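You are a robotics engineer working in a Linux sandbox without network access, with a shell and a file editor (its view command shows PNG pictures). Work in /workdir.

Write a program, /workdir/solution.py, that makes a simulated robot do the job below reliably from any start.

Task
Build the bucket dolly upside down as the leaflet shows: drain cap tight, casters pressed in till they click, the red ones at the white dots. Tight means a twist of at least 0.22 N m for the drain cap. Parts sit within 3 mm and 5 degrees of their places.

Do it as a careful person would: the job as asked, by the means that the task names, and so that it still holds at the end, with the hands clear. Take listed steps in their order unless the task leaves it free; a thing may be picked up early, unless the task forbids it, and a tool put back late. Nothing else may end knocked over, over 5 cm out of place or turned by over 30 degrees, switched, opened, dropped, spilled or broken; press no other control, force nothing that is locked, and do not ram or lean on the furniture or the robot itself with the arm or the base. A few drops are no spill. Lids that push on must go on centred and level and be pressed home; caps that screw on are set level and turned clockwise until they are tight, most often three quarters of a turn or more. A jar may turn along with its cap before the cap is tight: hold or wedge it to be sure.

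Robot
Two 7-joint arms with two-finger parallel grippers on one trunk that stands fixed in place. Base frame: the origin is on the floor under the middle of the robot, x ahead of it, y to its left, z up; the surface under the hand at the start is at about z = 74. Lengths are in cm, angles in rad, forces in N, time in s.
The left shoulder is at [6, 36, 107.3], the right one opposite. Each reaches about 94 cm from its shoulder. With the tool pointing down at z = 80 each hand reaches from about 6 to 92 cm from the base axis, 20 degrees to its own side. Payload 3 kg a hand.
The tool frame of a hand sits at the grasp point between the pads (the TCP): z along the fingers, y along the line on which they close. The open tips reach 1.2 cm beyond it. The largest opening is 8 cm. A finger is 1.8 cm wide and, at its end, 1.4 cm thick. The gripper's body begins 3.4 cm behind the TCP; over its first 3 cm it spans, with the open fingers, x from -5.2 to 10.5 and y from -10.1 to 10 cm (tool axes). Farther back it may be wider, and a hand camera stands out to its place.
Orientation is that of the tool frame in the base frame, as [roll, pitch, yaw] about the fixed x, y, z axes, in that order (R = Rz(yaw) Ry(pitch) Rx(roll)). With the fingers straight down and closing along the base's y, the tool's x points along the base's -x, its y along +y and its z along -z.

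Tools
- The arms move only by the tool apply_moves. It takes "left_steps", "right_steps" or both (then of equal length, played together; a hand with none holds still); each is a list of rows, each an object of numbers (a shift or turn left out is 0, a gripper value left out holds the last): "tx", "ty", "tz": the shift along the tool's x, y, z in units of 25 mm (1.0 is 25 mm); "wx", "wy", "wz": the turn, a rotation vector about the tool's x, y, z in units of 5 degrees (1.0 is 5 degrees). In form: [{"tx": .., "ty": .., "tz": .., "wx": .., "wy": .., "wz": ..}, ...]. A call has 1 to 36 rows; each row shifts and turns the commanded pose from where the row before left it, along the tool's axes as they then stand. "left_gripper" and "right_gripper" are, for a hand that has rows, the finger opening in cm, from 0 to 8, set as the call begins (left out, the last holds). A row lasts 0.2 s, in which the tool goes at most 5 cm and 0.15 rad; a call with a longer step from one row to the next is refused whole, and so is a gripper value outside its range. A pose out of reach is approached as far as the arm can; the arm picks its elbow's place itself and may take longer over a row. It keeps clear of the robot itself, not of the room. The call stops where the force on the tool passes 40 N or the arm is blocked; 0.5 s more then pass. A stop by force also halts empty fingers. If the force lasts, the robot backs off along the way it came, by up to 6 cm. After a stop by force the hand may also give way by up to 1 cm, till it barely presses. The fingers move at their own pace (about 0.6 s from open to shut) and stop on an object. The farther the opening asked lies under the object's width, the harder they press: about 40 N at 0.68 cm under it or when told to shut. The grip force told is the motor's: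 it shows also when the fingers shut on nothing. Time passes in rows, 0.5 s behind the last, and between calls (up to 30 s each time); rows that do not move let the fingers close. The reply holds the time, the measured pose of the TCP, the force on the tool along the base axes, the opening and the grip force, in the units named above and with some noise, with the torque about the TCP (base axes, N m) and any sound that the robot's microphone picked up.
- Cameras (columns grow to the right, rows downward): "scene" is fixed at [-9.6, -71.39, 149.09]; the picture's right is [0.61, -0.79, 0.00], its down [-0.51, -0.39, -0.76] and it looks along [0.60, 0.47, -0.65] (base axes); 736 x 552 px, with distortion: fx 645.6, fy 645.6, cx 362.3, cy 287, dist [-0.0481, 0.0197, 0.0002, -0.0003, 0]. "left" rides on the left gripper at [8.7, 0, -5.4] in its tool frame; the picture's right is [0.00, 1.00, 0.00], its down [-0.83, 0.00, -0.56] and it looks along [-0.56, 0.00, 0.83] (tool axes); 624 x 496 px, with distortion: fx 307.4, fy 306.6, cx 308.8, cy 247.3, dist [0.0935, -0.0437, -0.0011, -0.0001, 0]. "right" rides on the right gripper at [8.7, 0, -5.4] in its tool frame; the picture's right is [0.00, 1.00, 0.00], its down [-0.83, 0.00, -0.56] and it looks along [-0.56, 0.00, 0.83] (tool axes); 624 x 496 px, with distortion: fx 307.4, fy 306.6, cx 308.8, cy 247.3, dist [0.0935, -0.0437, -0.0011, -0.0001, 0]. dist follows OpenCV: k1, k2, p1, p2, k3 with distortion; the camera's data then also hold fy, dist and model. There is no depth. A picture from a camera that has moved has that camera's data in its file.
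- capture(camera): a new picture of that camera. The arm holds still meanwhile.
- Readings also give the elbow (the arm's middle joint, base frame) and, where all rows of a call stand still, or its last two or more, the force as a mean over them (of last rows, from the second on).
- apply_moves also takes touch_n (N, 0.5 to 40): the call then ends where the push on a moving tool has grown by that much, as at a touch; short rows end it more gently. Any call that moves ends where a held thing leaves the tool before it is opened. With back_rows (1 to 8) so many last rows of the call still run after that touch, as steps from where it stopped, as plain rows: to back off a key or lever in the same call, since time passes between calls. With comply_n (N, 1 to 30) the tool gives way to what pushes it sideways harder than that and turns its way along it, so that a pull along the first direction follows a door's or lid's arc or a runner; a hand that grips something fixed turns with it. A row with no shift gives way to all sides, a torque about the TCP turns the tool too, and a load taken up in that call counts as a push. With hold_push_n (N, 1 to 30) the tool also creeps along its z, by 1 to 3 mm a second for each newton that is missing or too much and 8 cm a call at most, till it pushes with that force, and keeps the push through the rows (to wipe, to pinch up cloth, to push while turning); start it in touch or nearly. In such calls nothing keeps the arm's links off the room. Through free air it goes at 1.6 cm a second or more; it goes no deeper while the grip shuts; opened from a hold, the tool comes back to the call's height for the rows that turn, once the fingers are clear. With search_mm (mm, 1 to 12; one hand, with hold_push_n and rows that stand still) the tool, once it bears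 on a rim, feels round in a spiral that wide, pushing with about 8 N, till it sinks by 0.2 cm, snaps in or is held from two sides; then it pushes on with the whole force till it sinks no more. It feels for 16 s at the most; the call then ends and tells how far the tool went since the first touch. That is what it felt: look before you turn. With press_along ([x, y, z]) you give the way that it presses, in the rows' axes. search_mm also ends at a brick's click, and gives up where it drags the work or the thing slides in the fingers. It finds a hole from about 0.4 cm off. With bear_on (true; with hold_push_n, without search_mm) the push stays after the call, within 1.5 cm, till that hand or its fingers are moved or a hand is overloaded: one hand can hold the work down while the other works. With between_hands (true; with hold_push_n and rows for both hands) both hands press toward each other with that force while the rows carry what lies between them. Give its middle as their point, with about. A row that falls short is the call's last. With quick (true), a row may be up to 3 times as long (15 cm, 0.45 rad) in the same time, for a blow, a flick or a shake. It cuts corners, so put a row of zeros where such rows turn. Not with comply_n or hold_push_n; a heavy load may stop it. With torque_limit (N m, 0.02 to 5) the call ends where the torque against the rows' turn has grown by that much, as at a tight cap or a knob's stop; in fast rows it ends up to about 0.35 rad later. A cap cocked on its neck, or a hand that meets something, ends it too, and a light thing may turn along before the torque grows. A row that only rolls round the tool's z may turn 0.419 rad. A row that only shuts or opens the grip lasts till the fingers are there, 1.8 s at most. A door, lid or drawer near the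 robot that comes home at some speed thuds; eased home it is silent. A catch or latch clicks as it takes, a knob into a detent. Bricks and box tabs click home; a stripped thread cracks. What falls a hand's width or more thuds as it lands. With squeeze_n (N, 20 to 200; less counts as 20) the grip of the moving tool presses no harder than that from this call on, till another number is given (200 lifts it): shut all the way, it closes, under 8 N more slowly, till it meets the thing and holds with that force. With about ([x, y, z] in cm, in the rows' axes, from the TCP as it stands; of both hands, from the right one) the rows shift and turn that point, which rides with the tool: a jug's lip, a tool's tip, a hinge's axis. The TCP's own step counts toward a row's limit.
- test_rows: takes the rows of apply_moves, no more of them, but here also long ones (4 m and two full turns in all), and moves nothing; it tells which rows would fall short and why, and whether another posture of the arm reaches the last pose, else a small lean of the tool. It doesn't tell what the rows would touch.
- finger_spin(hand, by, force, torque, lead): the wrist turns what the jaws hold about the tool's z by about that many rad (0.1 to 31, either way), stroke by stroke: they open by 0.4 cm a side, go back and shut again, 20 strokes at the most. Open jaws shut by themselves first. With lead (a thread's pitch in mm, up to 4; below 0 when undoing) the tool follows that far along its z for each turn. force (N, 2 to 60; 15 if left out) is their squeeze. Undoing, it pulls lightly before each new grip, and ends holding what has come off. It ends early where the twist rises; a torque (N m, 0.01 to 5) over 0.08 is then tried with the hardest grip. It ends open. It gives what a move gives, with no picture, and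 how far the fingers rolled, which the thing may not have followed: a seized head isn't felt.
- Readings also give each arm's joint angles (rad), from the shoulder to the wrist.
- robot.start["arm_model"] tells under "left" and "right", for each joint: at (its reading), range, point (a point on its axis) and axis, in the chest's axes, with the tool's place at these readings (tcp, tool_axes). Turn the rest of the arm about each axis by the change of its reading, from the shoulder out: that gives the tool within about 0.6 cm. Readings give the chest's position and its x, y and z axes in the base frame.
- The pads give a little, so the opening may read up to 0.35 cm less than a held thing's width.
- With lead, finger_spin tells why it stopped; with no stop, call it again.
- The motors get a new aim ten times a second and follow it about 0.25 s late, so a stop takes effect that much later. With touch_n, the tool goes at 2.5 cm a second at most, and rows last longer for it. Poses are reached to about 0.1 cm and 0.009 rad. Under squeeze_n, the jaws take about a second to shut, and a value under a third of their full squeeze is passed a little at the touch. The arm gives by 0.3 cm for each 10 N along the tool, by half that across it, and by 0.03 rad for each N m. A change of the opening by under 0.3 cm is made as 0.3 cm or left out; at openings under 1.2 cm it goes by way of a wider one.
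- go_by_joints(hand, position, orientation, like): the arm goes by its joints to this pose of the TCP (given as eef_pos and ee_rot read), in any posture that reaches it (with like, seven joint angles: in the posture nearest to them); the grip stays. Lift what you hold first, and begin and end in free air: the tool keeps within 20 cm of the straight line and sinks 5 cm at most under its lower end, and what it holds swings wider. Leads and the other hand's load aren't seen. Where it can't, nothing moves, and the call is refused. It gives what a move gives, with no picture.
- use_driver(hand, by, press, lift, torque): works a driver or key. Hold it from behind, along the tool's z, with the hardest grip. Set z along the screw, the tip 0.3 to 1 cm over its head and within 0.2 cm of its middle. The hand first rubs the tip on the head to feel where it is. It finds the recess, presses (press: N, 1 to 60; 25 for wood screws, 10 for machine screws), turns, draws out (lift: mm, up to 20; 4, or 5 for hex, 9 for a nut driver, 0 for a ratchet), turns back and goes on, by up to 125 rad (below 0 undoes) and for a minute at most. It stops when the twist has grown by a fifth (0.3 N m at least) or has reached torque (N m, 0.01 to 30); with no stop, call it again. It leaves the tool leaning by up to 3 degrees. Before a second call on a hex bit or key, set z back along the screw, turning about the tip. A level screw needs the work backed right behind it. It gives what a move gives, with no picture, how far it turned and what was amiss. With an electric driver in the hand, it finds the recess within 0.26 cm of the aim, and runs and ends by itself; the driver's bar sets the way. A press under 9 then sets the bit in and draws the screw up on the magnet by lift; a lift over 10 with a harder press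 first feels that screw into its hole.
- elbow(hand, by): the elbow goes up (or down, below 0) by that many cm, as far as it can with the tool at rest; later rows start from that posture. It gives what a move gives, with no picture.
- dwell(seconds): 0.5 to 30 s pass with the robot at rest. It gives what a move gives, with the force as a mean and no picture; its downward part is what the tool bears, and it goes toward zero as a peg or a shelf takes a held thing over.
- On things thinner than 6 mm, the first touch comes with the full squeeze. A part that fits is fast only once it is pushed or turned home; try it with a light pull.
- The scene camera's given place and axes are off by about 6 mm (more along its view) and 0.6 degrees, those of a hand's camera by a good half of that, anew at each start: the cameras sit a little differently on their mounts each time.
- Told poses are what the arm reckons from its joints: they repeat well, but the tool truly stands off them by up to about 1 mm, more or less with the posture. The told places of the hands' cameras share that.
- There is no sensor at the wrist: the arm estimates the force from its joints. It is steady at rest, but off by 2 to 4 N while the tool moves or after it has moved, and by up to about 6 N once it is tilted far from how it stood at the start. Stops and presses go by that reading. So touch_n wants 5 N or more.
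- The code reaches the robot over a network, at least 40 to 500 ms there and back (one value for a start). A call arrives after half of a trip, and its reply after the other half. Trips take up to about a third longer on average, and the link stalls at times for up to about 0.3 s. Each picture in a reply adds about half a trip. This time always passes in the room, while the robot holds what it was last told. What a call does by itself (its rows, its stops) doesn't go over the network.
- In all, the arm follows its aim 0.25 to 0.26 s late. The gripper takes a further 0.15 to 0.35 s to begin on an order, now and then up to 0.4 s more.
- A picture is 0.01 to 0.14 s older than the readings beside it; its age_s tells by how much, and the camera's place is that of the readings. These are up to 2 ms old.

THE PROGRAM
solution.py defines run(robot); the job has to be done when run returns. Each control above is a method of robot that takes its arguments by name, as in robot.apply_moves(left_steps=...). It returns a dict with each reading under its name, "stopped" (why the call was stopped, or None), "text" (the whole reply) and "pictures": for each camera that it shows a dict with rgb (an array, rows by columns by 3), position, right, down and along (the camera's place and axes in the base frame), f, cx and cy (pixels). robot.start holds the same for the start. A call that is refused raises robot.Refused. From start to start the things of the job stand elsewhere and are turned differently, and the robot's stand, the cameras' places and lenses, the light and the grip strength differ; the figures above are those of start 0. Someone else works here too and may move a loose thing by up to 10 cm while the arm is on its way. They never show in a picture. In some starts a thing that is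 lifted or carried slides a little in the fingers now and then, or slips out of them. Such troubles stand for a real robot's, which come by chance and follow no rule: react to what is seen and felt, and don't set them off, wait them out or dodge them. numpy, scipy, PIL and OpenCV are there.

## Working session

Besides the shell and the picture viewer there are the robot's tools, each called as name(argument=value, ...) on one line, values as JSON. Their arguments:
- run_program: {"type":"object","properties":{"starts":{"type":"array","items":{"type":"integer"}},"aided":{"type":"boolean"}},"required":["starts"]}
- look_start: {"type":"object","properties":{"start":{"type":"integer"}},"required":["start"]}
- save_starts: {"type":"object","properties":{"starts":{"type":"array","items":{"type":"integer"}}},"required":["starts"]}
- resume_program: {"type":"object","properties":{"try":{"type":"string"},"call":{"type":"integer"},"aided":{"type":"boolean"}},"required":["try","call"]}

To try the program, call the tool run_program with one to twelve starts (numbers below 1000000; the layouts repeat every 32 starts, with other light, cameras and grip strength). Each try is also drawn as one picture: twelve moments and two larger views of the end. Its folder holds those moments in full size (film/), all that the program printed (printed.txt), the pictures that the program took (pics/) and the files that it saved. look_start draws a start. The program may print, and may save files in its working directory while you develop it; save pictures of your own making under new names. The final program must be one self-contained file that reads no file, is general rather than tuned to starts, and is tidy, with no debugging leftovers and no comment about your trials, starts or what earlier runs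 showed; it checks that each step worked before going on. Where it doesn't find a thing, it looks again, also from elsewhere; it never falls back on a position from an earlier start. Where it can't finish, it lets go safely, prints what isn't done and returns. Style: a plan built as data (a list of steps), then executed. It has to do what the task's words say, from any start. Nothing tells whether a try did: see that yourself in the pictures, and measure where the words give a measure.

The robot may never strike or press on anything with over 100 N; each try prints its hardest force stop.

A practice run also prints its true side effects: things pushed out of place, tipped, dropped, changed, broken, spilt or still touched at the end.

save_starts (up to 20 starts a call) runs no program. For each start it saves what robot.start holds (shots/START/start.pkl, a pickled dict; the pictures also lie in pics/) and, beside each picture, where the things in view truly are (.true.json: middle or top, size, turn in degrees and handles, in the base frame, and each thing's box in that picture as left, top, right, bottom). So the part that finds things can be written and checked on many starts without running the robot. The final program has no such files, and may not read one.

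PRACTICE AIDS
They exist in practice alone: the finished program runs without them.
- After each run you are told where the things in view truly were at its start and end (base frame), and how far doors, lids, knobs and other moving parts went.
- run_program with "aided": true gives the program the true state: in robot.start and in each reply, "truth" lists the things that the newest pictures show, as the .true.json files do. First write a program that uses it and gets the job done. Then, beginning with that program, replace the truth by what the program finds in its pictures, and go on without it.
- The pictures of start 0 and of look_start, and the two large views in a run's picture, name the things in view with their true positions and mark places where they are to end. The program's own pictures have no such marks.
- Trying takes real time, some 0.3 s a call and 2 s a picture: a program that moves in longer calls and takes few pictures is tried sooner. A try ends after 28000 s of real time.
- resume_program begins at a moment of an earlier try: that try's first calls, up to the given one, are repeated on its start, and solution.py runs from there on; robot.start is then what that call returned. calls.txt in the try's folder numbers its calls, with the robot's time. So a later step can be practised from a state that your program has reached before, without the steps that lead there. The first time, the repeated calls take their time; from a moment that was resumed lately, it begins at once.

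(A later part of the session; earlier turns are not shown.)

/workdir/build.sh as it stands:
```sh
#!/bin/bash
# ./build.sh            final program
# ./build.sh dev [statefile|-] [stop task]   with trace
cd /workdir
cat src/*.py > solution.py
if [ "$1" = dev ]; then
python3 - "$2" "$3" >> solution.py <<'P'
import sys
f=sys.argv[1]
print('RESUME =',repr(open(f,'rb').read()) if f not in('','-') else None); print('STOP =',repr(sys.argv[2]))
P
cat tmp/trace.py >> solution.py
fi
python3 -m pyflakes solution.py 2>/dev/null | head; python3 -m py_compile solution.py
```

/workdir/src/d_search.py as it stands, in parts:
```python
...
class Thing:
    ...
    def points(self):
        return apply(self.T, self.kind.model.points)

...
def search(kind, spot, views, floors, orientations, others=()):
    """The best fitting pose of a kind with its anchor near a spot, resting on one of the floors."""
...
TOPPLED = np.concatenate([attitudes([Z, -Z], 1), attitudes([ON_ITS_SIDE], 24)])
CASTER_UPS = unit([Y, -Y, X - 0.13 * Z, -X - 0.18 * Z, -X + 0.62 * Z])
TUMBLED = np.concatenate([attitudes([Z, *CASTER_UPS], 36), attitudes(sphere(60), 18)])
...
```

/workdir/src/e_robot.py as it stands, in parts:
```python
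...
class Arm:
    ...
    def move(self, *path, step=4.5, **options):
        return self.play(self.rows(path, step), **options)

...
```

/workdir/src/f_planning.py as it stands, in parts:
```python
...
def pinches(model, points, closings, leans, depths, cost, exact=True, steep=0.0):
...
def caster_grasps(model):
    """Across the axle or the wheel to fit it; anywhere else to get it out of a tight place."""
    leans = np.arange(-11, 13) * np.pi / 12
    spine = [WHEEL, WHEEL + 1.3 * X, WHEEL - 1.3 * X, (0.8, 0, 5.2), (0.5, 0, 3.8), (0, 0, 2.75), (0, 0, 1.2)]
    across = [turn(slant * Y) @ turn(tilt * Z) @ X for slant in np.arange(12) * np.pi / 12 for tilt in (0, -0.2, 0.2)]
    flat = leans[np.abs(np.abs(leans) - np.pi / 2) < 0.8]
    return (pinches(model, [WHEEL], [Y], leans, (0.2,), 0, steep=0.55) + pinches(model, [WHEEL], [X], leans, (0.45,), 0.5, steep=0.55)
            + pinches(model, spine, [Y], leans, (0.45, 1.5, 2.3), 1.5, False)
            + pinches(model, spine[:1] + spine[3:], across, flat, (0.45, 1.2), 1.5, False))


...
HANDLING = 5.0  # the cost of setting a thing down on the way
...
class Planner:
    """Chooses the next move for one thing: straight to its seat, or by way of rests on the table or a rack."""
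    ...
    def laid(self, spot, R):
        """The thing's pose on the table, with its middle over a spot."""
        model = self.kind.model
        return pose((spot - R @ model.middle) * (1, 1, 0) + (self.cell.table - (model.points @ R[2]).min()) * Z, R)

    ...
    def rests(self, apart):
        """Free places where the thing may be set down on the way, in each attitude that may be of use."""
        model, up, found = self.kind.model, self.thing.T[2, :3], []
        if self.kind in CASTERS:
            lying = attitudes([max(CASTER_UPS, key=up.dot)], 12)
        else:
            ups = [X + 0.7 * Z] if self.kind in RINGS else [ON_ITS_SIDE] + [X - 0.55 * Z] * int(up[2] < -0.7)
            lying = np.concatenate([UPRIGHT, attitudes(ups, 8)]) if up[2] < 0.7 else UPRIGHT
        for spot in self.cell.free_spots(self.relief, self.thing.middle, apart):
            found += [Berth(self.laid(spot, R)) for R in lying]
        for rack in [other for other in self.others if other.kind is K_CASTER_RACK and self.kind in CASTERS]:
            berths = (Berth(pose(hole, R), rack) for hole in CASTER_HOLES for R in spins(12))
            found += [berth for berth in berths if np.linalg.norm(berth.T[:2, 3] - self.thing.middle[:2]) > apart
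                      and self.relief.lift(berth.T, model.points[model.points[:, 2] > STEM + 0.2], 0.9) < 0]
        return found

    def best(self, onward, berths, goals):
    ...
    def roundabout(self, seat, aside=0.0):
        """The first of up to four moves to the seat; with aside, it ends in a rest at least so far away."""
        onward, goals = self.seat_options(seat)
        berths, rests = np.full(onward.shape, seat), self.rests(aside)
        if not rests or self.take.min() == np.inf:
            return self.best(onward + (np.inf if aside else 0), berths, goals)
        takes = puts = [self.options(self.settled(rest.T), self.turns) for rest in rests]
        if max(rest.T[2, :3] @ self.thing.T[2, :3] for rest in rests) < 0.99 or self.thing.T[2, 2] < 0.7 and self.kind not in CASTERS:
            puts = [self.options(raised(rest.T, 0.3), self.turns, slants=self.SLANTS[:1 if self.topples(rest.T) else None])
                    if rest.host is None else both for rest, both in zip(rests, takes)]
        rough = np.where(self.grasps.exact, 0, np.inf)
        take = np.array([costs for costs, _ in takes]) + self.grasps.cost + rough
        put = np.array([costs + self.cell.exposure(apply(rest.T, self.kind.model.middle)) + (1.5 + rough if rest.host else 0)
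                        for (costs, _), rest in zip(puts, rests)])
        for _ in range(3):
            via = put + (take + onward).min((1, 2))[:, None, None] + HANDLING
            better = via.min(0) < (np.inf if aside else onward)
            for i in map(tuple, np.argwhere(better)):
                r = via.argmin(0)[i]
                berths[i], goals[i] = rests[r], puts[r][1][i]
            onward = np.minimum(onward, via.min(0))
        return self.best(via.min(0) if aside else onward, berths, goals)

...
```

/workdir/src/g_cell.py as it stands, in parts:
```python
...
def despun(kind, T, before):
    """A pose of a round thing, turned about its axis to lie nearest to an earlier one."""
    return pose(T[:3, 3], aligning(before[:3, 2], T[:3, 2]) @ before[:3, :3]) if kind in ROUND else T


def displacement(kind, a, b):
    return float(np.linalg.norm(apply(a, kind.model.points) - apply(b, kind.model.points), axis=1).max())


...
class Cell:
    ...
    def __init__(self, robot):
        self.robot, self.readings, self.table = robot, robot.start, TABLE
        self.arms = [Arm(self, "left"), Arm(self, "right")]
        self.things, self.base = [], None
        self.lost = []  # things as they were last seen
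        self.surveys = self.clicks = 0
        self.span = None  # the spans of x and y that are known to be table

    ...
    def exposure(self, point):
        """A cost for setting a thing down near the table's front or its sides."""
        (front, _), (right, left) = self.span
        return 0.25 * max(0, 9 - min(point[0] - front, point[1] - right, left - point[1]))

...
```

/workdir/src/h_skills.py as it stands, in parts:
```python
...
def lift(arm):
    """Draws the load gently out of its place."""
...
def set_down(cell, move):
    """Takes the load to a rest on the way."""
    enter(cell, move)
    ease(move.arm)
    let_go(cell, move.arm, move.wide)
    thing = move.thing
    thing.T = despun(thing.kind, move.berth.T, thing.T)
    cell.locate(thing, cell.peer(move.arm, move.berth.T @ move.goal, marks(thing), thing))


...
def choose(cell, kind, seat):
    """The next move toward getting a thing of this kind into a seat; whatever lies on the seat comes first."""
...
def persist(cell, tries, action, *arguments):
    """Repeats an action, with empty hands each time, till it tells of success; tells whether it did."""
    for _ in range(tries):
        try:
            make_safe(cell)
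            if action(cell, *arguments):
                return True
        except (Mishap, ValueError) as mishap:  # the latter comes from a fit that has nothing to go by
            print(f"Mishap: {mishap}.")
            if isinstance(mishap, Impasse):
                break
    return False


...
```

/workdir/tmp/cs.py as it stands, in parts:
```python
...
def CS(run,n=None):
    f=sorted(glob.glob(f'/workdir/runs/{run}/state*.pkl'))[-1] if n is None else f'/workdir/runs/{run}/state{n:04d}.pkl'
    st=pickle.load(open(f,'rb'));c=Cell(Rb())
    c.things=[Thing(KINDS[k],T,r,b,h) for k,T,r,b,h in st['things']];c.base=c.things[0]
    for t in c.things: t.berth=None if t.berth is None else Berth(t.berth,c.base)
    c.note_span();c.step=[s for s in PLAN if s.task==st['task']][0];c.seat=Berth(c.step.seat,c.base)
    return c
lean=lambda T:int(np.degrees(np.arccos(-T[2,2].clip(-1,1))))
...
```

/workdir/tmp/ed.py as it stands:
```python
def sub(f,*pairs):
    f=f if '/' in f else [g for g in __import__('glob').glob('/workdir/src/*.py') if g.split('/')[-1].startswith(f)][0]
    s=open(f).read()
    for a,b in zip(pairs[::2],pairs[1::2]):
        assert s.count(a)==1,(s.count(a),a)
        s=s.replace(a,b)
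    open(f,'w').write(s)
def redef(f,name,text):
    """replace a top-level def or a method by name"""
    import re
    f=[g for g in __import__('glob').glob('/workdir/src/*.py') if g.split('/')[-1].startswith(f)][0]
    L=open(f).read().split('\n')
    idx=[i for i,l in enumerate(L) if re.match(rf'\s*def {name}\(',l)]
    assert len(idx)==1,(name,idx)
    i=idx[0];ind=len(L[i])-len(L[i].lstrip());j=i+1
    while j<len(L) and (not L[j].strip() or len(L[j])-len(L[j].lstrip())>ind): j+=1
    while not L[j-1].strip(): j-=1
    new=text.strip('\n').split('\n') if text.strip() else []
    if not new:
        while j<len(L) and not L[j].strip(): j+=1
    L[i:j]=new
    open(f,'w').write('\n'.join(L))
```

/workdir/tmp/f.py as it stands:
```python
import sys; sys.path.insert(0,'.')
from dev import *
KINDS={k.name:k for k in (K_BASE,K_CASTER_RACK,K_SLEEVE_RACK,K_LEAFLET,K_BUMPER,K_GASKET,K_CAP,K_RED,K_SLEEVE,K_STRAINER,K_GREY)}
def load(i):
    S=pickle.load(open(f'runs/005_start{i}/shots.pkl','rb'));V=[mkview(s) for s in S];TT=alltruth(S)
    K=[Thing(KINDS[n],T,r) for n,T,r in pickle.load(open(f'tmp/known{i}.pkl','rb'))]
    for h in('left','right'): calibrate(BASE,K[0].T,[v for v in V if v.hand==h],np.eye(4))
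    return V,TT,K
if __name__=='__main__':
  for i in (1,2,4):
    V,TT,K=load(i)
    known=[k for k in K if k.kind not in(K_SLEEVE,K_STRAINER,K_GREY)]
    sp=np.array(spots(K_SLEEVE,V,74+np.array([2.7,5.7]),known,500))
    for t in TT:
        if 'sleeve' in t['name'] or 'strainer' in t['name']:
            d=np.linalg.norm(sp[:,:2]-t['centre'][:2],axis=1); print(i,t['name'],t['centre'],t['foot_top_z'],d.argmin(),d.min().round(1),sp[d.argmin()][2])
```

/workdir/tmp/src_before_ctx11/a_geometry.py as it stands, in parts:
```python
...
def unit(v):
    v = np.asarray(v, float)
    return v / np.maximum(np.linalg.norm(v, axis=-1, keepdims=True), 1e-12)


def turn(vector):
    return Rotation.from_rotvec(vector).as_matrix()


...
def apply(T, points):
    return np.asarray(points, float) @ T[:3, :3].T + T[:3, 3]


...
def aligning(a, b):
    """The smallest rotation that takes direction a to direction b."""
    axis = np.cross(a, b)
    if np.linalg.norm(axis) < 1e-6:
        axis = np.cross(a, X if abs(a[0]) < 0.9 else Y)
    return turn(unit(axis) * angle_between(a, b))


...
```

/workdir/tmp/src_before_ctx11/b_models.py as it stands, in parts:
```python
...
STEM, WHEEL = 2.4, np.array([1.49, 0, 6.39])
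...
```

```bash
cd /workdir && cp -r src tmp/src_before_ctx12 && cat src/b_models.py | sed -n 1,112p | grep -n "WHEEL\|STEM\|def caster" -A0; sed -n '/^def caster/,/^$/p' src/b_models.py; sed -n '/^class Thing/,/^def /p' src/d_search.py | head -60; python3 - <<'E'
import sys; sys.path.insert(0,'tmp')
import glob,re,collections
# attitudes that lying casters really had
cnt=collections.Counter()
for f in glob.glob('runs/0[23]*/log.txt'):
    for l in open(f):
        m=re.search(r'(red|grey) caster r.*TRUTH d\[(.*?)\] tilt(\d+)',l)
        if m and int(m[3])>20 and ('locate = True' in l or 'examine =' in l): cnt[m[1],int(m[3])]+=1
print(sorted(cnt.items()))
E
```

```text
54:STEM, WHEEL = 2.4, np.array([1.49, 0, 6.39])
--
73:def caster_model(tyre, braked, head_on=False):
--
77:    axle = pose(WHEEL) @ side
--
79:    solids = [Tube(0.37, 0, 0.15, rims=(1, 0, 0)), Tube(0.5, 0.15, STEM, rims=(0, 0, 1)), Tube(1.46, STEM, 3.11, rims=disc),
def caster_model(tyre, braked, head_on=False):
    """Seen head on, the edges of the tread do not show, and the inner ones of the fork do."""
    tread, wall, inner, disc = ((0, 0, 3), 1, 1, (1, 0, 0)) if head_on else ((1, 1, 1), 0.5, 0.3, (1, 1, 1))
    side = pose(R=np.stack([X, Z, -Y], 1))
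    axle = pose(WHEEL) @ side
    cheek = [(-1.21, 3.11), (2.17, 3.11), (2.28, 6.7), (1.49, 7.21), (0.63, 6.7), (-1.21, 3.38)]
    solids = [Tube(0.37, 0, 0.15, rims=(1, 0, 0)), Tube(0.5, 0.15, STEM, rims=(0, 0, 1)), Tube(1.46, STEM, 3.11, rims=disc),
              block((-1.21, 2.17), (-1.38, 1.38), (3.11, 3.38), rims=(0.7, 1 if head_on else 0.2, 0)),
              Tube(2.5, -0.59, 0.59, 0, axle, tyre, tread), Tube(2.19, -0.98, 0.98, 0, axle, tyre, (wall, wall, 0)),
              Tube(1.37, -1.01, 1.01, 0, axle, "black", (2, 2, 0)), Tube(0.39, -1.5, 1.5, 0, axle, rims=(0.4, 0.4, 0.4)),
              Prism(cheek, 1.16, 1.38, side, rims=(inner, 1, 0)), Prism(cheek, -1.38, -1.16, side, rims=(1, inner, 0))]
    if braked:
        solids.append(block((2.17, 4.54), (-0.93, 0.93), (3.18, 3.6), stuff="black"))
    return Model(solids, 0.2)

class Thing:
    kind: Kind
    T: np.ndarray
    rating: float = 1.0
    berth: object = None  # its place in the base, once it is set in
    home: bool = False  # mounted for good
    tamped: int = 0  # how often it was pressed down where it hangs

    @property
    def middle(self):
        return apply(self.T, self.kind.model.middle)

    @property
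    def solid(self):
        return self.kind.model, self.T

    @property
    def points(self):
        return apply(self.T, self.kind.model.points)

    def distance(self, points):
        return self.kind.model.distance(apply(inverse(self.T), points))

    def clashes(self, other):
        """Whether the two cannot both be where they are taken to be."""
        apart = self.middle - other.middle
        if np.linalg.norm(apart) > self.kind.model.radius + other.kind.model.radius:
            return False
        if other.kind in FLOORS:
            return np.mean(other.distance(self.points) < 0.1) > 0.7
        stacked = other.home and other.kind is not self.kind  # mounted parts share their axis with those that follow
        return np.hypot(apart[0], apart[1]) < 1.6 and not stacked or np.mean(other.distance(self.points) < 0.1) > 0.3


def best_views(views, point, count):
[(('grey', 55), 9), (('grey', 58), 2), (('grey', 91), 303), (('grey', 92), 2), (('grey', 98), 8), (('grey', 120), 3), (('red', 91), 250), (('red', 98), 6), (('red', 100), 2), (('red', 102), 43), (('red', 107), 2), (('red', 165), 2)]
```

```bash
cd /workdir && cat > tmp/t2.py <<'E'
from cs import *
import time
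rng=np.random.default_rng(int(sys.argv[1]))
runs=['034_start34','034_start35','034_start36','034_start37','034_start38','034_start39','033_start10','033_start11']
ups={'side':Y,'102':-X-0.21*Z,'98':X-0.14*Z,'55':-X+0.7*Z,'107':-X-0.3*Z,'100':X-0.18*Z}
for trial in range(int(sys.argv[2])):
  for name,up in ups.items():
    run=runs[rng.integers(len(runs))]
    fs=sorted(glob.glob(f'/workdir/runs/{run}/state*.pkl'))
    fs=[f for f in fs if 'caster' in pickle.load(open(f,'rb'))['task']]
    c=CS(run,int(fs[rng.integers(len(fs))][-8:-4]))
    ts=[t for t in c.loose if t.kind is c.step.kind and not t.berth]
    if not ts: continue
    t=ts[0]
    for o in ts[1:]: c.things.remove(o)
    P=Planner(c,t)
    for _ in range(200):
        spot=np.array([rng.uniform(c.span[0][0]+3,80),rng.uniform(-45,45),74])
        T=P.laid(spot,turn(rng.uniform(0,6.28)*Z)@aligning(unit(up),Z))
        if P.relief.lift(T,t.kind.model.points,1.6)<0.05: break
    t.T=T; out=[]; t0=time.time()
    for k in range(7):
        m=choose(c,t.kind,c.seat)
        if not m: out.append('NONE'); break
        if m.thing is not t: out.append('aside'); m.thing.T=m.berth.T; continue
        out.append(f"{m.cost:.0f}{'drag' if not m.width else '' if m.exact else 'r'}({lean(t.T@m.grasp)},{lean(m.berth.T@m.goal)}){'seat' if m.berth is c.seat else 'rack' if m.berth.host else 'T'}")
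        if m.berth is c.seat: break
        if hasattr(c,'tried'): c.tried.append(m.berth.T)
        if m.berth.host: t.T=m.berth.T
        else:
            R=m.berth.T[:3,:3]; R=turn(rng.normal(0,0.03)*Z)@aligning(R@unit(up+rng.normal(0,0.01,3)),Z)@R if R[2]@unit(up)>0.9 else R
            t.T=P.laid(apply(m.berth.T,t.kind.model.middle)+rng.normal(0,0.1,3),R)
    else: out.append('LOOP')
    print(name,run[4:],t.kind.name[:3],c.step.task[-1],spot[:2].round(),' '.join(out),f'{time.time()-t0:.0f}s',flush=True)
E
cd tmp && (OMP_NUM_THREADS=1 python3 t2.py 1 3 > o1.txt & OMP_NUM_THREADS=1 python3 t2.py 2 3 > o2.txt; wait); cat o1.txt o2.txt | sort
```

```text
100 start10 red 3 [ 73. -36.] 17r(4,7)T 10(54,44)seat 1s
100 start11 gre 1 [ 58. -31.] 27(4,7)T 16(53,45)seat 2s
100 start36 gre 2 [ 63. -40.] aside aside aside aside aside aside aside LOOP 2s
100 start39 gre 1 [ 67. -31.] 15(4,7)T 15(5,7)T 15(4,7)T 10(54,44)seat 2s
100 start39 gre 5 [ 78. -43.] 15(4,7)T 15(4,7)T 15(5,7)T 15(5,7)T 15(5,7)T 15(5,7)T 15(4,7)T LOOP 7s
102 start35 gre 1 [72. 26.] 19r(3,4)T 16(11,10)T 16(12,10)T 16(12,10)T 10(56,44)seat 5s
102 start37 gre 2 [ 62. -41.] 17r(3,4)T 10(56,45)seat 2s
102 start37 gre 2 [79. -4.] 20r(3,4)T 10(56,45)seat 1s
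102 start37 gre 5 [68. 38.] 16(11,10)T 10(56,44)seat 1s
107 start11 gre 2 [61. 45.] 16(16,10)T 16(16,10)T 16(16,10)T 16(15,10)T 16(17,10)T 16(17,10)T 16(16,10)T LOOP 8s
107 start11 red 4 [ 74. -39.] 25r(1,4)T 17(17,10)T 16(17,10)T 16(16,10)T 16(16,10)T 16(16,10)T 16(16,10)T LOOP 5s
107 start11 red 4 [ 79. -31.] 25r(1,4)T 16(16,10)T 16(16,10)T 16(16,10)T 16(17,10)T 16(16,10)T 16(16,10)T LOOP 5s
107 start34 red 4 [ 78. -41.] 25(16,10)T 26(17,10)T 26(17,10)T 26(17,10)T 25(16,10)T 26(17,10)T 25(16,10)T LOOP 5s
107 start35 gre 2 [ 60. -34.] 16(16,10)T 16(17,10)T 16(16,10)T 16(17,10)T 16(16,10)T 16(15,10)T 16(18,10)T LOOP 5s
107 start39 red 4 [ 71. -25.] 17r(1,4)T 17(16,10)T 17(16,10)T 17(15,10)T 17(16,10)T 17(16,10)T 17(16,10)T LOOP 5s
55 start11 gre 1 [ 67. -44.] 7(25,30)seat 0s
55 start11 red 4 [ 71. -31.] 7(10,44)seat 0s
55 start34 red 3 [58. 38.] 9(4,1)T 3(25,29)seat 1s
55 start34 red 4 [66. 41.] 6(10,44)seat 0s
55 start35 gre 2 [ 79. -19.] 3(25,29)seat 0s
98 start35 gre 2 [ 78. -27.] 15(7,7)T 10(53,44)seat 1s
98 start36 gre 5 [ 45. -18.] 21r(22,22)T 11(53,45)seat 2s
98 start36 gre 5 [ 52. -38.] 18(7,7)T 12(53,45)seat 2s
98 start37 gre 5 [ 69. -41.] 16(7,7)T 15(6,7)T 10(53,45)seat 1s
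98 start37 gre 5 [ 80. -42.] 15(7,7)T 15(6,7)T 10(53,45)seat 2s
98 start38 gre 1 [ 78. -35.] aside aside aside aside aside aside aside LOOP 2s
side start10 red 3 [ 70. -41.] aside aside aside aside aside aside aside LOOP 2s
side start10 red 3 [59. 42.] 18(15,15)T 10(44,45)seat 1s
side start37 gre 2 [64. 43.] 15(0,0)T 9(44,44)seat 1s
side start37 red 3 [53. 38.] 16(15,15)T 9(45,44)seat 1s
side start37 red 4 [55. 40.] 16(15,15)T 9(44,44)seat 1s
side start39 gre 2 [ 56. -27.] aside aside aside aside aside aside aside LOOP 1s
```

```bash
cd /workdir && python3 - <<'E'
import sys; sys.path.insert(0,'tmp')
from ed import *
sub('f','''    return (pinches(model, [WHEEL], [Y], leans, (0.2,), 0, steep=0.55) + pinches(model, [WHEEL], [X], leans, (0.45,), 0.5, steep=0.55)
            + pinches(model, spine, [Y], leans, (0.45, 1.5, 2.3), 1.5, False)
            + pinches(model, spine[:1] + spine[3:], across, flat, (0.45, 1.2), 1.5, False))
''','''    rows = pinches(model, [WHEEL], [Y], np.r_[leans, 0.9, -0.9], (0.2,), 0, steep=0.55) + pinches(model, [WHEEL], [X], leans, (0.45,), 0.5, steep=0.55)
    rough = pinches(model, spine, [Y], leans, (0.45, 1.5, 2.3), 1.5, False) + pinches(model, spine[:1] + spine[3:], across, flat, (0.45, 1.2), 1.5, False)
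    return rows + rough
''') if 0 else None
sub('f','''    return (pinches(model, [WHEEL], [Y], leans, (0.2,), 0, steep=0.55) + pinches(model, [WHEEL], [X], leans, (0.45,), 0.5, steep=0.55)
            + pinches(model, spine, [Y], leans, (0.45, 1.5, 2.3), 1.5, False)
''','''    return (pinches(model, [WHEEL], [Y], np.r_[leans, 0.9, -0.9], (0.2,), 0, steep=0.55)
            + pinches(model, [WHEEL], [X], leans, (0.45,), 0.5, steep=0.55)
            + pinches(model, spine[:-1], [Y], leans, (0.45, 1.5, 2.3), 1.5, False)
            + pinches(model, spine[-1:], [Y], leans, (0.45, 1.5, 2.3), 4.0, False)
''')
sub('f','''                      and self.relief.lift(berth.T, model.points[model.points[:, 2] > STEM + 0.2], 0.9) < 0]
        return found
''','''                      and self.relief.lift(berth.T, model.points[model.points[:, 2] > STEM + 0.2], 0.9) < 0]
        return [rest for rest in found if all(displacement(self.kind, rest.T, used) > 1 for used in self.cell.used_rests)]
''')
sub('g','''        self.surveys = self.clicks = 0
''','''        self.used_rests = []  # poses in which things were set down on the way in this step
        self.surveys = self.clicks = 0
''')
sub('h','''    thing = move.thing
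    thing.T = despun(thing.kind, move.berth.T, thing.T)
''','''    thing = move.thing
    cell.used_rests.append(move.berth.T)
    thing.T = despun(thing.kind, move.berth.T, thing.T)
''','''    """Repeats an action, with empty hands each time, till it tells of success; tells whether it did."""
''','''    """Repeats an action, with empty hands each time, till it tells of success; tells whether it did."""
    cell.used_rests = []
''')
sub('d','X - 0.13 * Z, -X - 0.18 * Z','X - 0.14 * Z, -X - 0.21 * Z')
E
./build.sh dev; sed -i "s/if hasattr(c,'tried'): c.tried.append(m.berth.T)/c.used_rests.append(m.berth.T)/; s/for o in ts\[1:\]: c.things.remove(o)/for o in [o for o in c.loose if o.kind is t.kind and o is not t]: c.things.remove(o)/" tmp/t2.py; head -12 tmp/lk.py; cd tmp && (OMP_NUM_THREADS=1 python3 t2.py 1 3 > o1.txt & OMP_NUM_THREADS=1 python3 t2.py 2 3 > o2.txt; wait); cat o1.txt o2.txt | sort
```

```text
import sys; sys.path.insert(0,'/workdir')
from dev import *
KINDS={k.name:k for k in FLOORS+(K_LEAFLET,)+tuple(STOCK)}
def rundir(r): return sorted(glob.glob(f'/workdir/runs/{r}*' if '_' not in str(r) else f'/workdir/runs/{r}'))[-1]
_c={}
def looks(r):
    if r not in _c: _c[r]={l['n']:l for l in pickle.load(open(rundir(r)+'/looks.pkl','rb'))}
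    return _c[r]
def LV(r,n,corr=None):
    l=looks(r)[n];F=sorted(glob.glob(rundir(r)+'/pics/*.json'),key=lambda f:int(f.split('/')[-1].split('_')[0]));F=[f for f in F if 'true' not in f];f=F[len(F)-('FINAL' in open(rundir(r)+'/log.txt').read())-len(looks(r))+list(looks(r)).index(n)][:-5]
    p=json.load(open(f+'.json'));p['rgb']=cv2.imread(f+'.png')[:,:,::-1]
    v=View(p,l['hand'],l['tool'],l['opening'],l['correction'] if corr is None else corr,74.,l['neutral']);v.n=n
100 start11 gre 2 [ 76. -34.] 16(4,7)T 10(55,45)seat 1s
100 start34 red 4 [78. 38.] 17(10,7)T 10(47,51)seat 1s
100 start34 red 4 [79. 40.] 17(10,7)T 10(48,51)seat 2s
100 start34 red 4 [79. 44.] 16(48,51)seat 1s
100 start39 gre 2 [ 70. -42.] 15(4,7)T 10(49,51)seat 1s
102 start35 gre 2 [71.  9.] 21r(26,26)T 10(55,44)seat 1s
102 start37 gre 5 [68. 38.] 16(11,11)T 10(56,44)seat 1s
102 start38 gre 1 [ 59. -39.] 18(11,11)T 12(50,51)seat 1s
102 start39 red 4 [ 64. -35.] 17r(3,3)T 14(50,51)rack 0(0,0)seat 2s
107 start11 gre 5 [ 72. -33.] 17(16,11)T 17(16,11)T 11(56,51)seat 4s
107 start11 red 4 [ 79. -31.] 23r(1,3)T 15(54,51)seat 2s
107 start34 red 4 [ 74. -40.] 42r(16,11)T 17r(2,3)T 24(16,11)T 20(55,51)seat 4s
107 start34 red 4 [ 75. -39.] 35r(31,26)T 17r(1,3)T 10(53,51)seat 2s
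107 start38 gre 1 [ 78. -35.] 19r(1,3)T 19(18,11)T 13(54,51)seat 2s
107 start39 gre 5 [ 72. -24.] 17(16,11)T 17(16,11)T 17(16,11)T 12(55,51)seat 4s
55 start11 gre 2 [ 60. -38.] 6(25,30)seat 0s
55 start35 red 3 [74. 42.] 7(25,29)seat 0s
55 start36 gre 2 [ 72. -39.] 6(25,30)seat 0s
55 start39 red 4 [ 55. -26.] 5(25,30)seat 0s
98 start10 gre 1 [62. 40.] 25(7,7)T 19(52,45)rack 5(30,30)seat 1s
98 start10 gre 1 [76. 39.] 25(7,7)T 19(53,45)rack 5(30,30)seat 1s
98 start36 gre 1 [ 56. -41.] 16(7,7)T 10(46,51)seat 1s
98 start36 gre 5 [ 52. -38.] 18(7,7)T 12(53,45)seat 2s
98 start38 gre 1 [ 77. -35.] 10(46,51)seat 0s
side start10 gre 1 [64. 45.] 25(0,0)T 18(44,45)rack 5(29,30)seat 2s
side start10 red 3 [ 70. -41.] 15(0,0)T 9(45,44)seat 2s
side start34 red 4 [ 75. -39.] 22(0,0)T 16(44,44)rack 1(0,0)seat 2s
side start37 gre 2 [64. 43.] 15(0,0)T 9(44,44)seat 1s
side start37 gre 5 [ 77. -23.] 15(0,0)T 9(45,45)seat 1s
```

```bash
cd /workdir && python3 - <<'E'
import sys; sys.path.insert(0,'tmp')
from ed import *
sub('f','''        return [rest for rest in found if all(displacement(self.kind, rest.T, used) > 1 for used in self.cell.used_rests)]
''','''        return found

    def drawback(self, rest):
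        """The cost of a rest that is near an edge, or that has been tried already."""
        tried = sum(displacement(self.kind, rest.T, used) < 1 for used in self.cell.used_rests)
        return self.cell.exposure(apply(rest.T, self.kind.model.middle)) + 2 * HANDLING * tried
''','''        put = np.array([costs + self.cell.exposure(apply(rest.T, self.kind.model.middle)) + (1.5 + rough if rest.host else 0)
                        for (costs, _), rest in zip(puts, rests)])
''','''        put = np.array([costs + self.drawback(rest) + (1.5 + rough if rest.host else 0) for (costs, _), rest in zip(puts, rests)])
''')
E
./build.sh dev; (cd tmp; OMP_NUM_THREADS=1 python3 t2.py 3 2 | sort) & OMP_NUM_THREADS=1 python3 tmp/mock.py 0 1 | tail -5; wait
```

```text
102 start34 red 4 [ 78. -43.] 33r(26,26)T 17r(3,3)T 10(50,51)seat 1s
102 start36 gre 2 [ 58. -37.] 18(26,26)T 10(49,51)seat 1s
107 start34 red 4 [ 78. -41.] 48r(13,18)T 18r(2,3)T 24(16,11)T 27(17,11)T 34(16,11)T 37(16,11)T 10(55,51)seat 5s
107 start34 red 4 [74. 39.] 17r(1,3)T 10(54,51)seat 1s
55 start10 gre 1 [ 68. -37.] 8(3,51)seat 0s
98 start11 gre 5 [ 80. -44.] 16(7,7)T 10(46,51)seat 1s
side start10 red 3 [ 64. -45.] 15(0,0)T 9(44,44)seat 1s
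side start11 gre 5 [ 57. -35.] 16(15,15)T 9(45,45)seat 1s
The dolly is built.
0 392 50.52818155288696
The dolly is built.
1 377 38.95139122009277
```

run_program(starts=[34,40,41,42,43,44], aided=true)

```text
start 34: the program ran to its end; ended at 1296 s after 610 calls; force stops 0; side effects: none; picture: runs/035_start34/film.png
truly, at the start (base frame, cm): rubber bumper middle [50.3, -41.0, 74.8], turned 49.0 degrees; caster sleeve middle [52.3, -25.8, 75.5], turned 85.0 degrees; rubber bumper middle [52.2, -54.4, 74.8], turned -65.0 degrees; caster sleeve middle [47.4, -30.5, 75.5], turned 95.0 degrees; rubber bumper middle [69.6, -51.3, 74.8], turned 0.0 degrees; caster sleeve middle [57.7, -38.2, 75.5], turned 147.0 degrees; rubber bumper middle [61.4, -47.9, 74.8], turned -25.0 degrees; caster sleeve middle [59.8, -56.5, 75.5], turned -57.0 degrees; rubber bumper middle [69.4, -37.8, 74.8], turned 1.0 degrees; caster sleeve middle [78.9, -34.2, 75.5], turned 102.0 degrees; drain strainer middle [85.7, -26.1, 75.2], turned -177.0 degrees; drain gasket middle [90.6, -28.9, 74.4], turned 104.0 degrees; plain caster middle [47.2, 28.4, 75.5], turned 180.0 degrees; plain caster middle [64.0, 29.2, 78.8], turned -90.0 degrees; braked caster middle [51.2, 14.0, 76.8], turned 8.0 degrees; braked caster middle [70.6, 33.4, 78.3], turned -73.0 degrees
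truly, at the end (base frame, cm): rubber bumper middle [68.2, -19.4, 78.2], turned 86.0 degrees; rubber bumper middle [66.2, 7.6, 78.2], turned 45.0 degrees; caster sleeve middle [68.2, -19.3, 79.5], turned 171.0 degrees; rubber bumper middle [77.0, -5.2, 78.2], turned 30.0 degrees; plain caster middle [68.3, -20.6, 83.1], turned -86.0 degrees; plain caster middle [77.1, -6.4, 83.1], turned -85.0 degrees; braked caster middle [50.9, -0.2, 83.1], turned -86.0 degrees; plain caster middle [66.3, 6.4, 83.1], turned -86.0 degrees
The dolly is built.

start 40: the program ran to its end; ended at 1365 s after 587 calls; force stops 0; side effects: none; picture: runs/035_start40/film.png
truly, at the start (base frame, cm): rubber bumper middle [49.9, -36.7, 74.8], turned 89.0 degrees; caster sleeve middle [70.0, -28.8, 75.5], turned 177.0 degrees; rubber bumper middle [51.0, -48.1, 74.8], turned 175.0 degrees; caster sleeve middle [83.8, -16.6, 75.5], turned -119.0 degrees; rubber bumper middle [66.6, -35.5, 74.8], turned 10.0 degrees; caster sleeve middle [51.5, -28.0, 75.5], turned -153.0 degrees; rubber bumper middle [73.2, -46.3, 74.8], turned 156.0 degrees; caster sleeve middle [83.1, -24.9, 75.5], turned -62.0 degrees; rubber bumper middle [92.4, -27.3, 74.8], turned 94.0 degrees; caster sleeve middle [43.2, -3.3, 75.5], turned -25.0 degrees; drain strainer middle [87.6, -35.3, 75.2], turned 104.0 degrees; drain gasket middle [64.8, -46.7, 74.4], turned 89.0 degrees; plain caster middle [45.7, 43.2, 75.5], turned -125.0 degrees; plain caster middle [55.9, 49.9, 75.5], turned 158.0 degrees; braked caster middle [52.4, 21.6, 75.5], turned 98.0 degrees; braked caster middle [77.8, 50.1, 75.5], turned 39.0 degrees
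truly, at the end (base frame, cm): rubber bumper middle [69.9, 17.1, 78.2], turned -129.0 degrees; caster sleeve middle [53.3, 14.5, 79.5], turned -139.0 degrees; rubber bumper middle [50.7, -1.9, 78.2], turned -142.0 degrees; caster sleeve middle [65.5, -9.6, 79.5], turned -47.0 degrees; rubber bumper middle [77.4, 2.1, 78.2], turned -66.0 degrees; caster sleeve middle [77.4, 2.2, 79.5], turned -127.0 degrees; rubber bumper middle [53.3, 14.6, 78.2], turned -149.0 degrees; caster sleeve middle [50.7, -1.9, 79.5], turned -35.0 degrees; rubber bumper middle [65.4, -9.6, 78.2], turned 164.0 degrees; caster sleeve middle [69.9, 17.1, 79.5], turned -28.0 degrees; drain gasket middle [63.4, 4.5, 77.8], turned 76.0 degrees; plain caster middle [65.3, -10.8, 83.1], turned -99.0 degrees; plain caster middle [69.6, 15.8, 83.1], turned -99.0 degrees; braked caster middle [53.1, 13.0, 83.1], turned -99.0 degrees; braked caster middle [50.4, -3.5, 83.1], turned -99.0 degrees; plain caster middle [77.2, 0.9, 83.1], turned -99.0 degrees
The dolly is built.

start 41: the program ran to its end; ended at 1478 s after 592 calls; force stops 0; side effects: none; picture: runs/035_start41/film.png
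truly, at the start (base frame, cm): rubber bumper middle [44.6, -38.0, 74.8], turned -173.0 degrees; caster sleeve middle [39.7, -17.3, 75.5], turned 84.0 degrees; rubber bumper middle [47.3, -51.7, 74.8], turned 179.0 degrees; caster sleeve middle [83.6, -36.7, 75.5], turned 79.0 degrees; rubber bumper middle [70.9, -50.6, 74.8], turned -39.0 degrees; caster sleeve middle [57.2, -56.1, 75.5], turned 11.0 degrees; rubber bumper middle [61.1, -47.9, 74.8], turned -84.0 degrees; caster sleeve middle [57.5, -41.5, 75.5], turned 31.0 degrees; rubber bumper middle [64.0, -38.0, 74.8], turned -90.0 degrees; caster sleeve middle [79.0, -15.0, 75.5], turned -67.0 degrees; drain strainer middle [82.7, -41.6, 75.2], turned 76.0 degrees; drain gasket middle [79.7, -22.9, 74.4], turned 168.0 degrees; plain caster middle [50.4, 43.0, 75.5], turned -106.0 degrees; plain caster middle [58.9, 43.4, 75.5], turned 142.0 degrees; braked caster middle [54.0, 19.9, 78.8], turned -90.0 degrees; braked caster middle [77.4, 26.5, 75.5], turned -1.0 degrees
truly, at the end (base frame, cm): rubber bumper middle [62.6, -19.0, 78.2], turned 120.0 degrees; caster sleeve middle [72.0, -5.1, 79.5], turned 61.0 degrees; rubber bumper middle [46.6, -14.4, 78.2], turned -115.0 degrees; caster sleeve middle [46.0, 2.3, 79.5], turned 119.0 degrees; rubber bumper middle [72.0, -5.0, 78.2], turned 6.0 degrees; caster sleeve middle [62.7, -18.9, 79.5], turned 44.0 degrees; rubber bumper middle [45.9, 2.3, 78.2], turned -43.0 degrees; caster sleeve middle [46.6, -14.4, 79.5], turned 74.0 degrees; rubber bumper middle [61.7, 8.0, 78.2], turned 33.0 degrees; caster sleeve middle [61.7, 8.0, 79.5], turned -37.0 degrees; drain gasket middle [57.9, -5.7, 77.8], turned -169.0 degrees; plain caster middle [62.8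, -20.2, 83.1], turned -88.0 degrees; plain caster middle [61.8, 6.8, 83.1], turned -88.0 degrees; braked caster middle [46.1, 0.7, 83.1], turned -88.0 degrees; braked caster middle [46.7, -15.9, 83.1], turned -88.0 degrees; plain caster middle [72.0, -6.4, 83.1], turned -88.0 degrees
The dolly is built.

start 42: the program ran to its end; ended at 1637 s after 772 calls; force stops 0; side effects: none; picture: runs/035_start42/film.png
truly, at the start (base frame, cm): rubber bumper middle [56.5, -37.7, 74.8], turned -177.0 degrees; caster sleeve middle [83.7, -32.7, 75.5], turned -66.0 degrees; rubber bumper middle [61.3, -46.3, 74.8], turned 52.0 degrees; caster sleeve middle [88.9, -12.8, 75.5], turned -168.0 degrees; rubber bumper middle [65.0, -38.0, 74.8], turned -90.0 degrees; caster sleeve middle [52.7, -48.3, 75.5], turned 141.0 degrees; rubber bumper middle [58.1, -57.9, 74.8], turned 109.0 degrees; caster sleeve middle [77.8, -59.2, 75.5], turned 162.0 degrees; rubber bumper middle [74.8, -40.1, 74.8], turned 72.0 degrees; caster sleeve middle [70.7, -53.2, 75.5], turned -145.0 degrees; drain strainer middle [92.6, -47.6, 75.2], turned 145.0 degrees; drain gasket middle [89.4, -38.4, 74.4], turned 178.0 degrees; plain caster middle [56.0, 26.7, 78.3], turned -4.0 degrees; plain caster middle [69.0, 29.2, 78.8], turned -90.0 degrees; braked caster middle [64.6, 13.1, 75.5], turned 145.0 degrees; braked caster middle [85.9, 30.3, 75.5], turned -178.0 degrees
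truly, at the end (base frame, cm): rubber bumper middle [72.6, -19.1, 78.2], turned -151.0 degrees; rubber bumper middle [82.7, -5.7, 78.2], turned -144.0 degrees; caster sleeve middle [72.6, -18.9, 79.5], turned -143.0 degrees; rubber bumper middle [57.1, 3.2, 78.2], turned 9.0 degrees; rubber bumper middle [73.1, 8.0, 78.2], turned -168.0 degrees; drain gasket middle [68.4, -5.5, 77.8], turned -95.0 degrees; plain caster middle [82.6, -6.9, 83.1], turned -90.0 degrees; plain caster middle [73.0, 6.8, 83.1], turned -91.0 degrees; braked caster middle [57.1, 1.6, 83.1], turned -91.0 degrees; plain caster middle [91.9, 4.1, 75.5], turned -68.0 degrees; drain cap middle [68.4, -5.4, 80.1], turned -37.0 degrees
Mishap: the fingers met something on their way to a grey caster.
Mishap: the grasp of a grey caster failed.
Mishap: the grasp of a grey caster failed.
Mishap: there is no way to take a grey caster.
Mishap: there is no way to take a grey caster.
Mishap: there is no way to take a grey caster.
Mishap: there is no way to take a grey caster.
Mishap: there is no way to take a grey caster.
Mishap: there is no way to take a grey caster.
Mishap: there is no way to take a grey caster.
Mishap: there is no way to take a grey caster.
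Mishap: there is no way to take a grey caster.
Mishap: there is no way to take a grey caster.
Mishap: there is no way to take a grey caster.
Mishap: there is no way to take a grey caster.
Mishap: there is no way to take a grey caster.
Mishap: there is no way to take a grey caster.
Mishap: there is no way to take a grey caster.
Mishap: there is no way to take a grey caster.
Mishap: there is no way to take a grey caster.
Mishap: there is no way to take a grey caster.
Not done: grey caster into socket 5

start 43: the program ran to its end; ended at 1643 s after 714 calls; force stops 0; side effects: none; picture: runs/035_start43/film.png
truly, at the start (base frame, cm): rubber bumper middle [49.8, -33.0, 74.8], turned -178.0 degrees; caster sleeve middle [58.7, -30.9, 75.5], turned -153.0 degrees; rubber bumper middle [54.0, -42.1, 74.8], turned 67.0 degrees; caster sleeve middle [85.2, -5.4, 75.5], turned -28.0 degrees; rubber bumper middle [62.3, -53.4, 74.8], turned -95.0 degrees; caster sleeve middle [85.5, -15.5, 75.5], turned 4.0 degrees; rubber bumper middle [87.4, -42.6, 74.8], turned 127.0 degrees; caster sleeve middle [54.5, -20.7, 75.5], turned 18.0 degrees; rubber bumper middle [70.1, -29.6, 74.8], turned 169.0 degrees; caster sleeve middle [83.5, -30.5, 75.5], turned -39.0 degrees; drain strainer middle [65.6, -38.1, 75.2], turned -77.0 degrees; drain gasket middle [66.8, -41.0, 74.4], turned -113.0 degrees; plain caster middle [56.0, 46.0, 75.5], turned -148.0 degrees; plain caster middle [68.5, 34.8, 78.3], turned 147.0 degrees; braked caster middle [59.0, 24.9, 78.8], turned -90.0 degrees; braked caster middle [90.6, 34.0, 75.5], turned 168.0 degrees
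truly, at the end (base frame, cm): rubber bumper middle [52.1, -9.3, 78.2], turned 178.0 degrees; rubber bumper middle [67.3, 13.1, 78.2], turned -132.0 degrees; rubber bumper middle [68.2, -14.0, 78.2], turned 124.0 degrees; plain caster middle [68.2, -15.2, 83.1], turned -88.0 degrees; plain caster middle [67.4, 11.8, 83.1], turned -88.0 degrees; plain caster middle [77.6, -1.3, 83.1], turned -88.0 degrees
Mishap: a grey caster slipped out of the fingers.
Mishap: a grey caster slipped out of the fingers.
The dolly is built.

start 44: the program ran to its end; ended at 1401 s after 560 calls; force stops 0; side effects: none; picture: runs/035_start44/film.png
truly, at the start (base frame, cm): caster sleeve middle [59.7, -30.2, 75.5], turned -178.0 degrees; rubber bumper middle [46.6, -42.8, 74.8], turned 118.0 degrees; caster sleeve middle [72.2, -45.8, 75.5], turned 113.0 degrees; rubber bumper middle [53.2, -29.2, 74.8], turned 163.0 degrees; caster sleeve middle [66.9, -15.3, 75.5], turned 93.0 degrees; rubber bumper middle [61.6, -47.3, 74.8], turned 77.0 degrees; caster sleeve middle [80.3, -17.2, 75.5], turned -20.0 degrees; rubber bumper middle [82.7, -34.7, 74.8], turned 179.0 degrees; caster sleeve middle [69.0, -30.6, 75.5], turned -169.0 degrees; drain strainer middle [73.8, -25.5, 75.2], turned -109.0 degrees; drain gasket middle [64.1, -35.8, 74.4], turned 92.0 degrees; plain caster middle [57.9, 48.4, 75.5], turned 62.0 degrees; braked caster middle [54.0, 29.9, 78.8], turned -90.0 degrees; braked caster middle [66.9, 42.6, 78.8], turned -91.0 degrees; plain caster middle [64.0, 30.2, 78.8], turned -90.0 degrees; drain cap middle [80.4, -9.9, 75.9], turned -16.0 degrees
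truly, at the end (base frame, cm): rubber bumper middle [62.8, 17.5, 78.2], turned -114.0 degrees
The dolly is built.
```

```bash
cd /workdir && grep "carry_out: \|MISHAP\|sighted: \|FINAL\|VALUE" runs/035_start42/log.txt | sed -n '/grey caster into socket 1/,$p' | cut -c1-170 | head -60; for s in 34 40 41 43 44; do grep FINAL runs/035_start$s/log.txt | cut -c1-260; done
```

```text
 589  carry_out: ===== grey caster into socket 1  real 1709s cpu 242s
 589   sighted: grey caster at [56.  26.6 78.3] right cost 3.0 w5.00/6.30 lean 17,15 -> base [82.5 -5.6 78.6]
 611  carry_out: ===== grey caster into socket 2  real 1789s cpu 245s
 611   sighted: grey caster at [69.  29.2 78.9] left cost 0.5 w3.00/4.30 lean 0,0 -> base [73.   8.  78.6]
 634  carry_out: ===== grey caster into socket 5  real 1882s cpu 248s
 634   MISHAP there is no way to take a grey caster
 634  carry_out: ===== grey caster into socket 5  real 1883s cpu 249s
 642   MISHAP there is no way to take a grey caster
 642  carry_out: ===== grey caster into socket 5  real 1896s cpu 254s
 650   MISHAP there is no way to take a grey caster
 650  carry_out: ===== grey caster into socket 5  real 1909s cpu 258s
 658   MISHAP there is no way to take a grey caster
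 658  carry_out: ===== grey caster into socket 5  real 1924s cpu 263s
 666   MISHAP there is no way to take a grey caster
 666  carry_out: ===== grey caster into socket 5  real 1938s cpu 269s
 674   MISHAP there is no way to take a grey caster
 674  carry_out: ===== grey caster into socket 5  real 1951s cpu 273s
 682   MISHAP there is no way to take a grey caster
 682  carry_out: ===== grey caster into socket 5  real 1964s cpu 277s
 690   MISHAP there is no way to take a grey caster
 690  carry_out: ===== grey caster into socket 5  real 1977s cpu 282s
 698   MISHAP there is no way to take a grey caster
 698  carry_out: ===== grey caster into socket 5  real 1991s cpu 288s
 706   MISHAP there is no way to take a grey caster
 706  carry_out: ===== grey caster into socket 5  real 2006s cpu 292s
 714   MISHAP there is no way to take a grey caster
 714  carry_out: ===== grey caster into socket 5  real 2021s cpu 298s
 722   MISHAP there is no way to take a grey caster
 722  carry_out: ===== grey caster into socket 5  real 2036s cpu 303s
 730   MISHAP there is no way to take a grey caster
 730  carry_out: ===== grey caster into socket 5  real 2051s cpu 308s
 738   MISHAP there is no way to take a grey caster
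 738  carry_out: ===== grey caster into socket 5  real 2066s cpu 314s
 746   MISHAP there is no way to take a grey caster
 746  carry_out: ===== grey caster into socket 5  real 2078s cpu 318s
 754   MISHAP there is no way to take a grey caster
 754  carry_out: ===== grey caster into socket 5  real 2090s cpu 322s
 762   MISHAP there is no way to take a grey caster
 762  carry_out: ===== grey caster into socket 5  real 2104s cpu 327s
 770   MISHAP there is no way to take a grey caster
 772  FINAL bum78.2 sle79.5 bum78.2 sle79.5 bum78.2 sle79.5 bum78.2 sle79.5 bum78.2 sle79.5 str79.2 gas77.8 cas83.1/-90 cas83.1/-91 cas83.1/-90 cas83.1/-91 baseyaw -0.9
 610  FINAL bum78.2 sle79.5 bum78.2 sle79.5 bum78.2 sle79.5 bum78.2 sle79.5 bum78.2 sle79.5 str79.2 gas77.8 cas83.1/-86 cas83.1/-85 cas83.1/-86 cas83.1/-86 baseyaw 3.9
 587  FINAL bum78.2 sle79.5 bum78.2 sle79.5 bum78.2 sle79.5 bum78.2 sle79.5 bum78.2 sle79.5 str79.2 gas77.8 cas83.1/-99 cas83.1/-99 cas83.1/-99 cas83.1/-99 baseyaw -9.1
 592  FINAL bum78.2 sle79.5 bum78.2 sle79.5 bum78.2 sle79.5 bum78.2 sle79.5 bum78.2 sle79.5 gas77.8 cas83.1/-88 cas83.1/-88 cas83.1/-88 cas83.1/-88 cas83.1/-88 baseyaw 2.0
 714  FINAL bum78.2 sle79.5 bum78.2 sle79.5 bum78.2 sle79.5 bum78.2 sle79.5 bum78.2 sle79.5 str79.2 gas77.8 cas83.1/-88 cas83.1/-88 cas83.1/-88 cas83.1/-88 baseyaw 1.7
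 560  FINAL bum78.2 sle79.5 bum78.2 sle79.5 bum78.2 bum78.2 gas77.8 cap80.1 baseyaw 0.5
```

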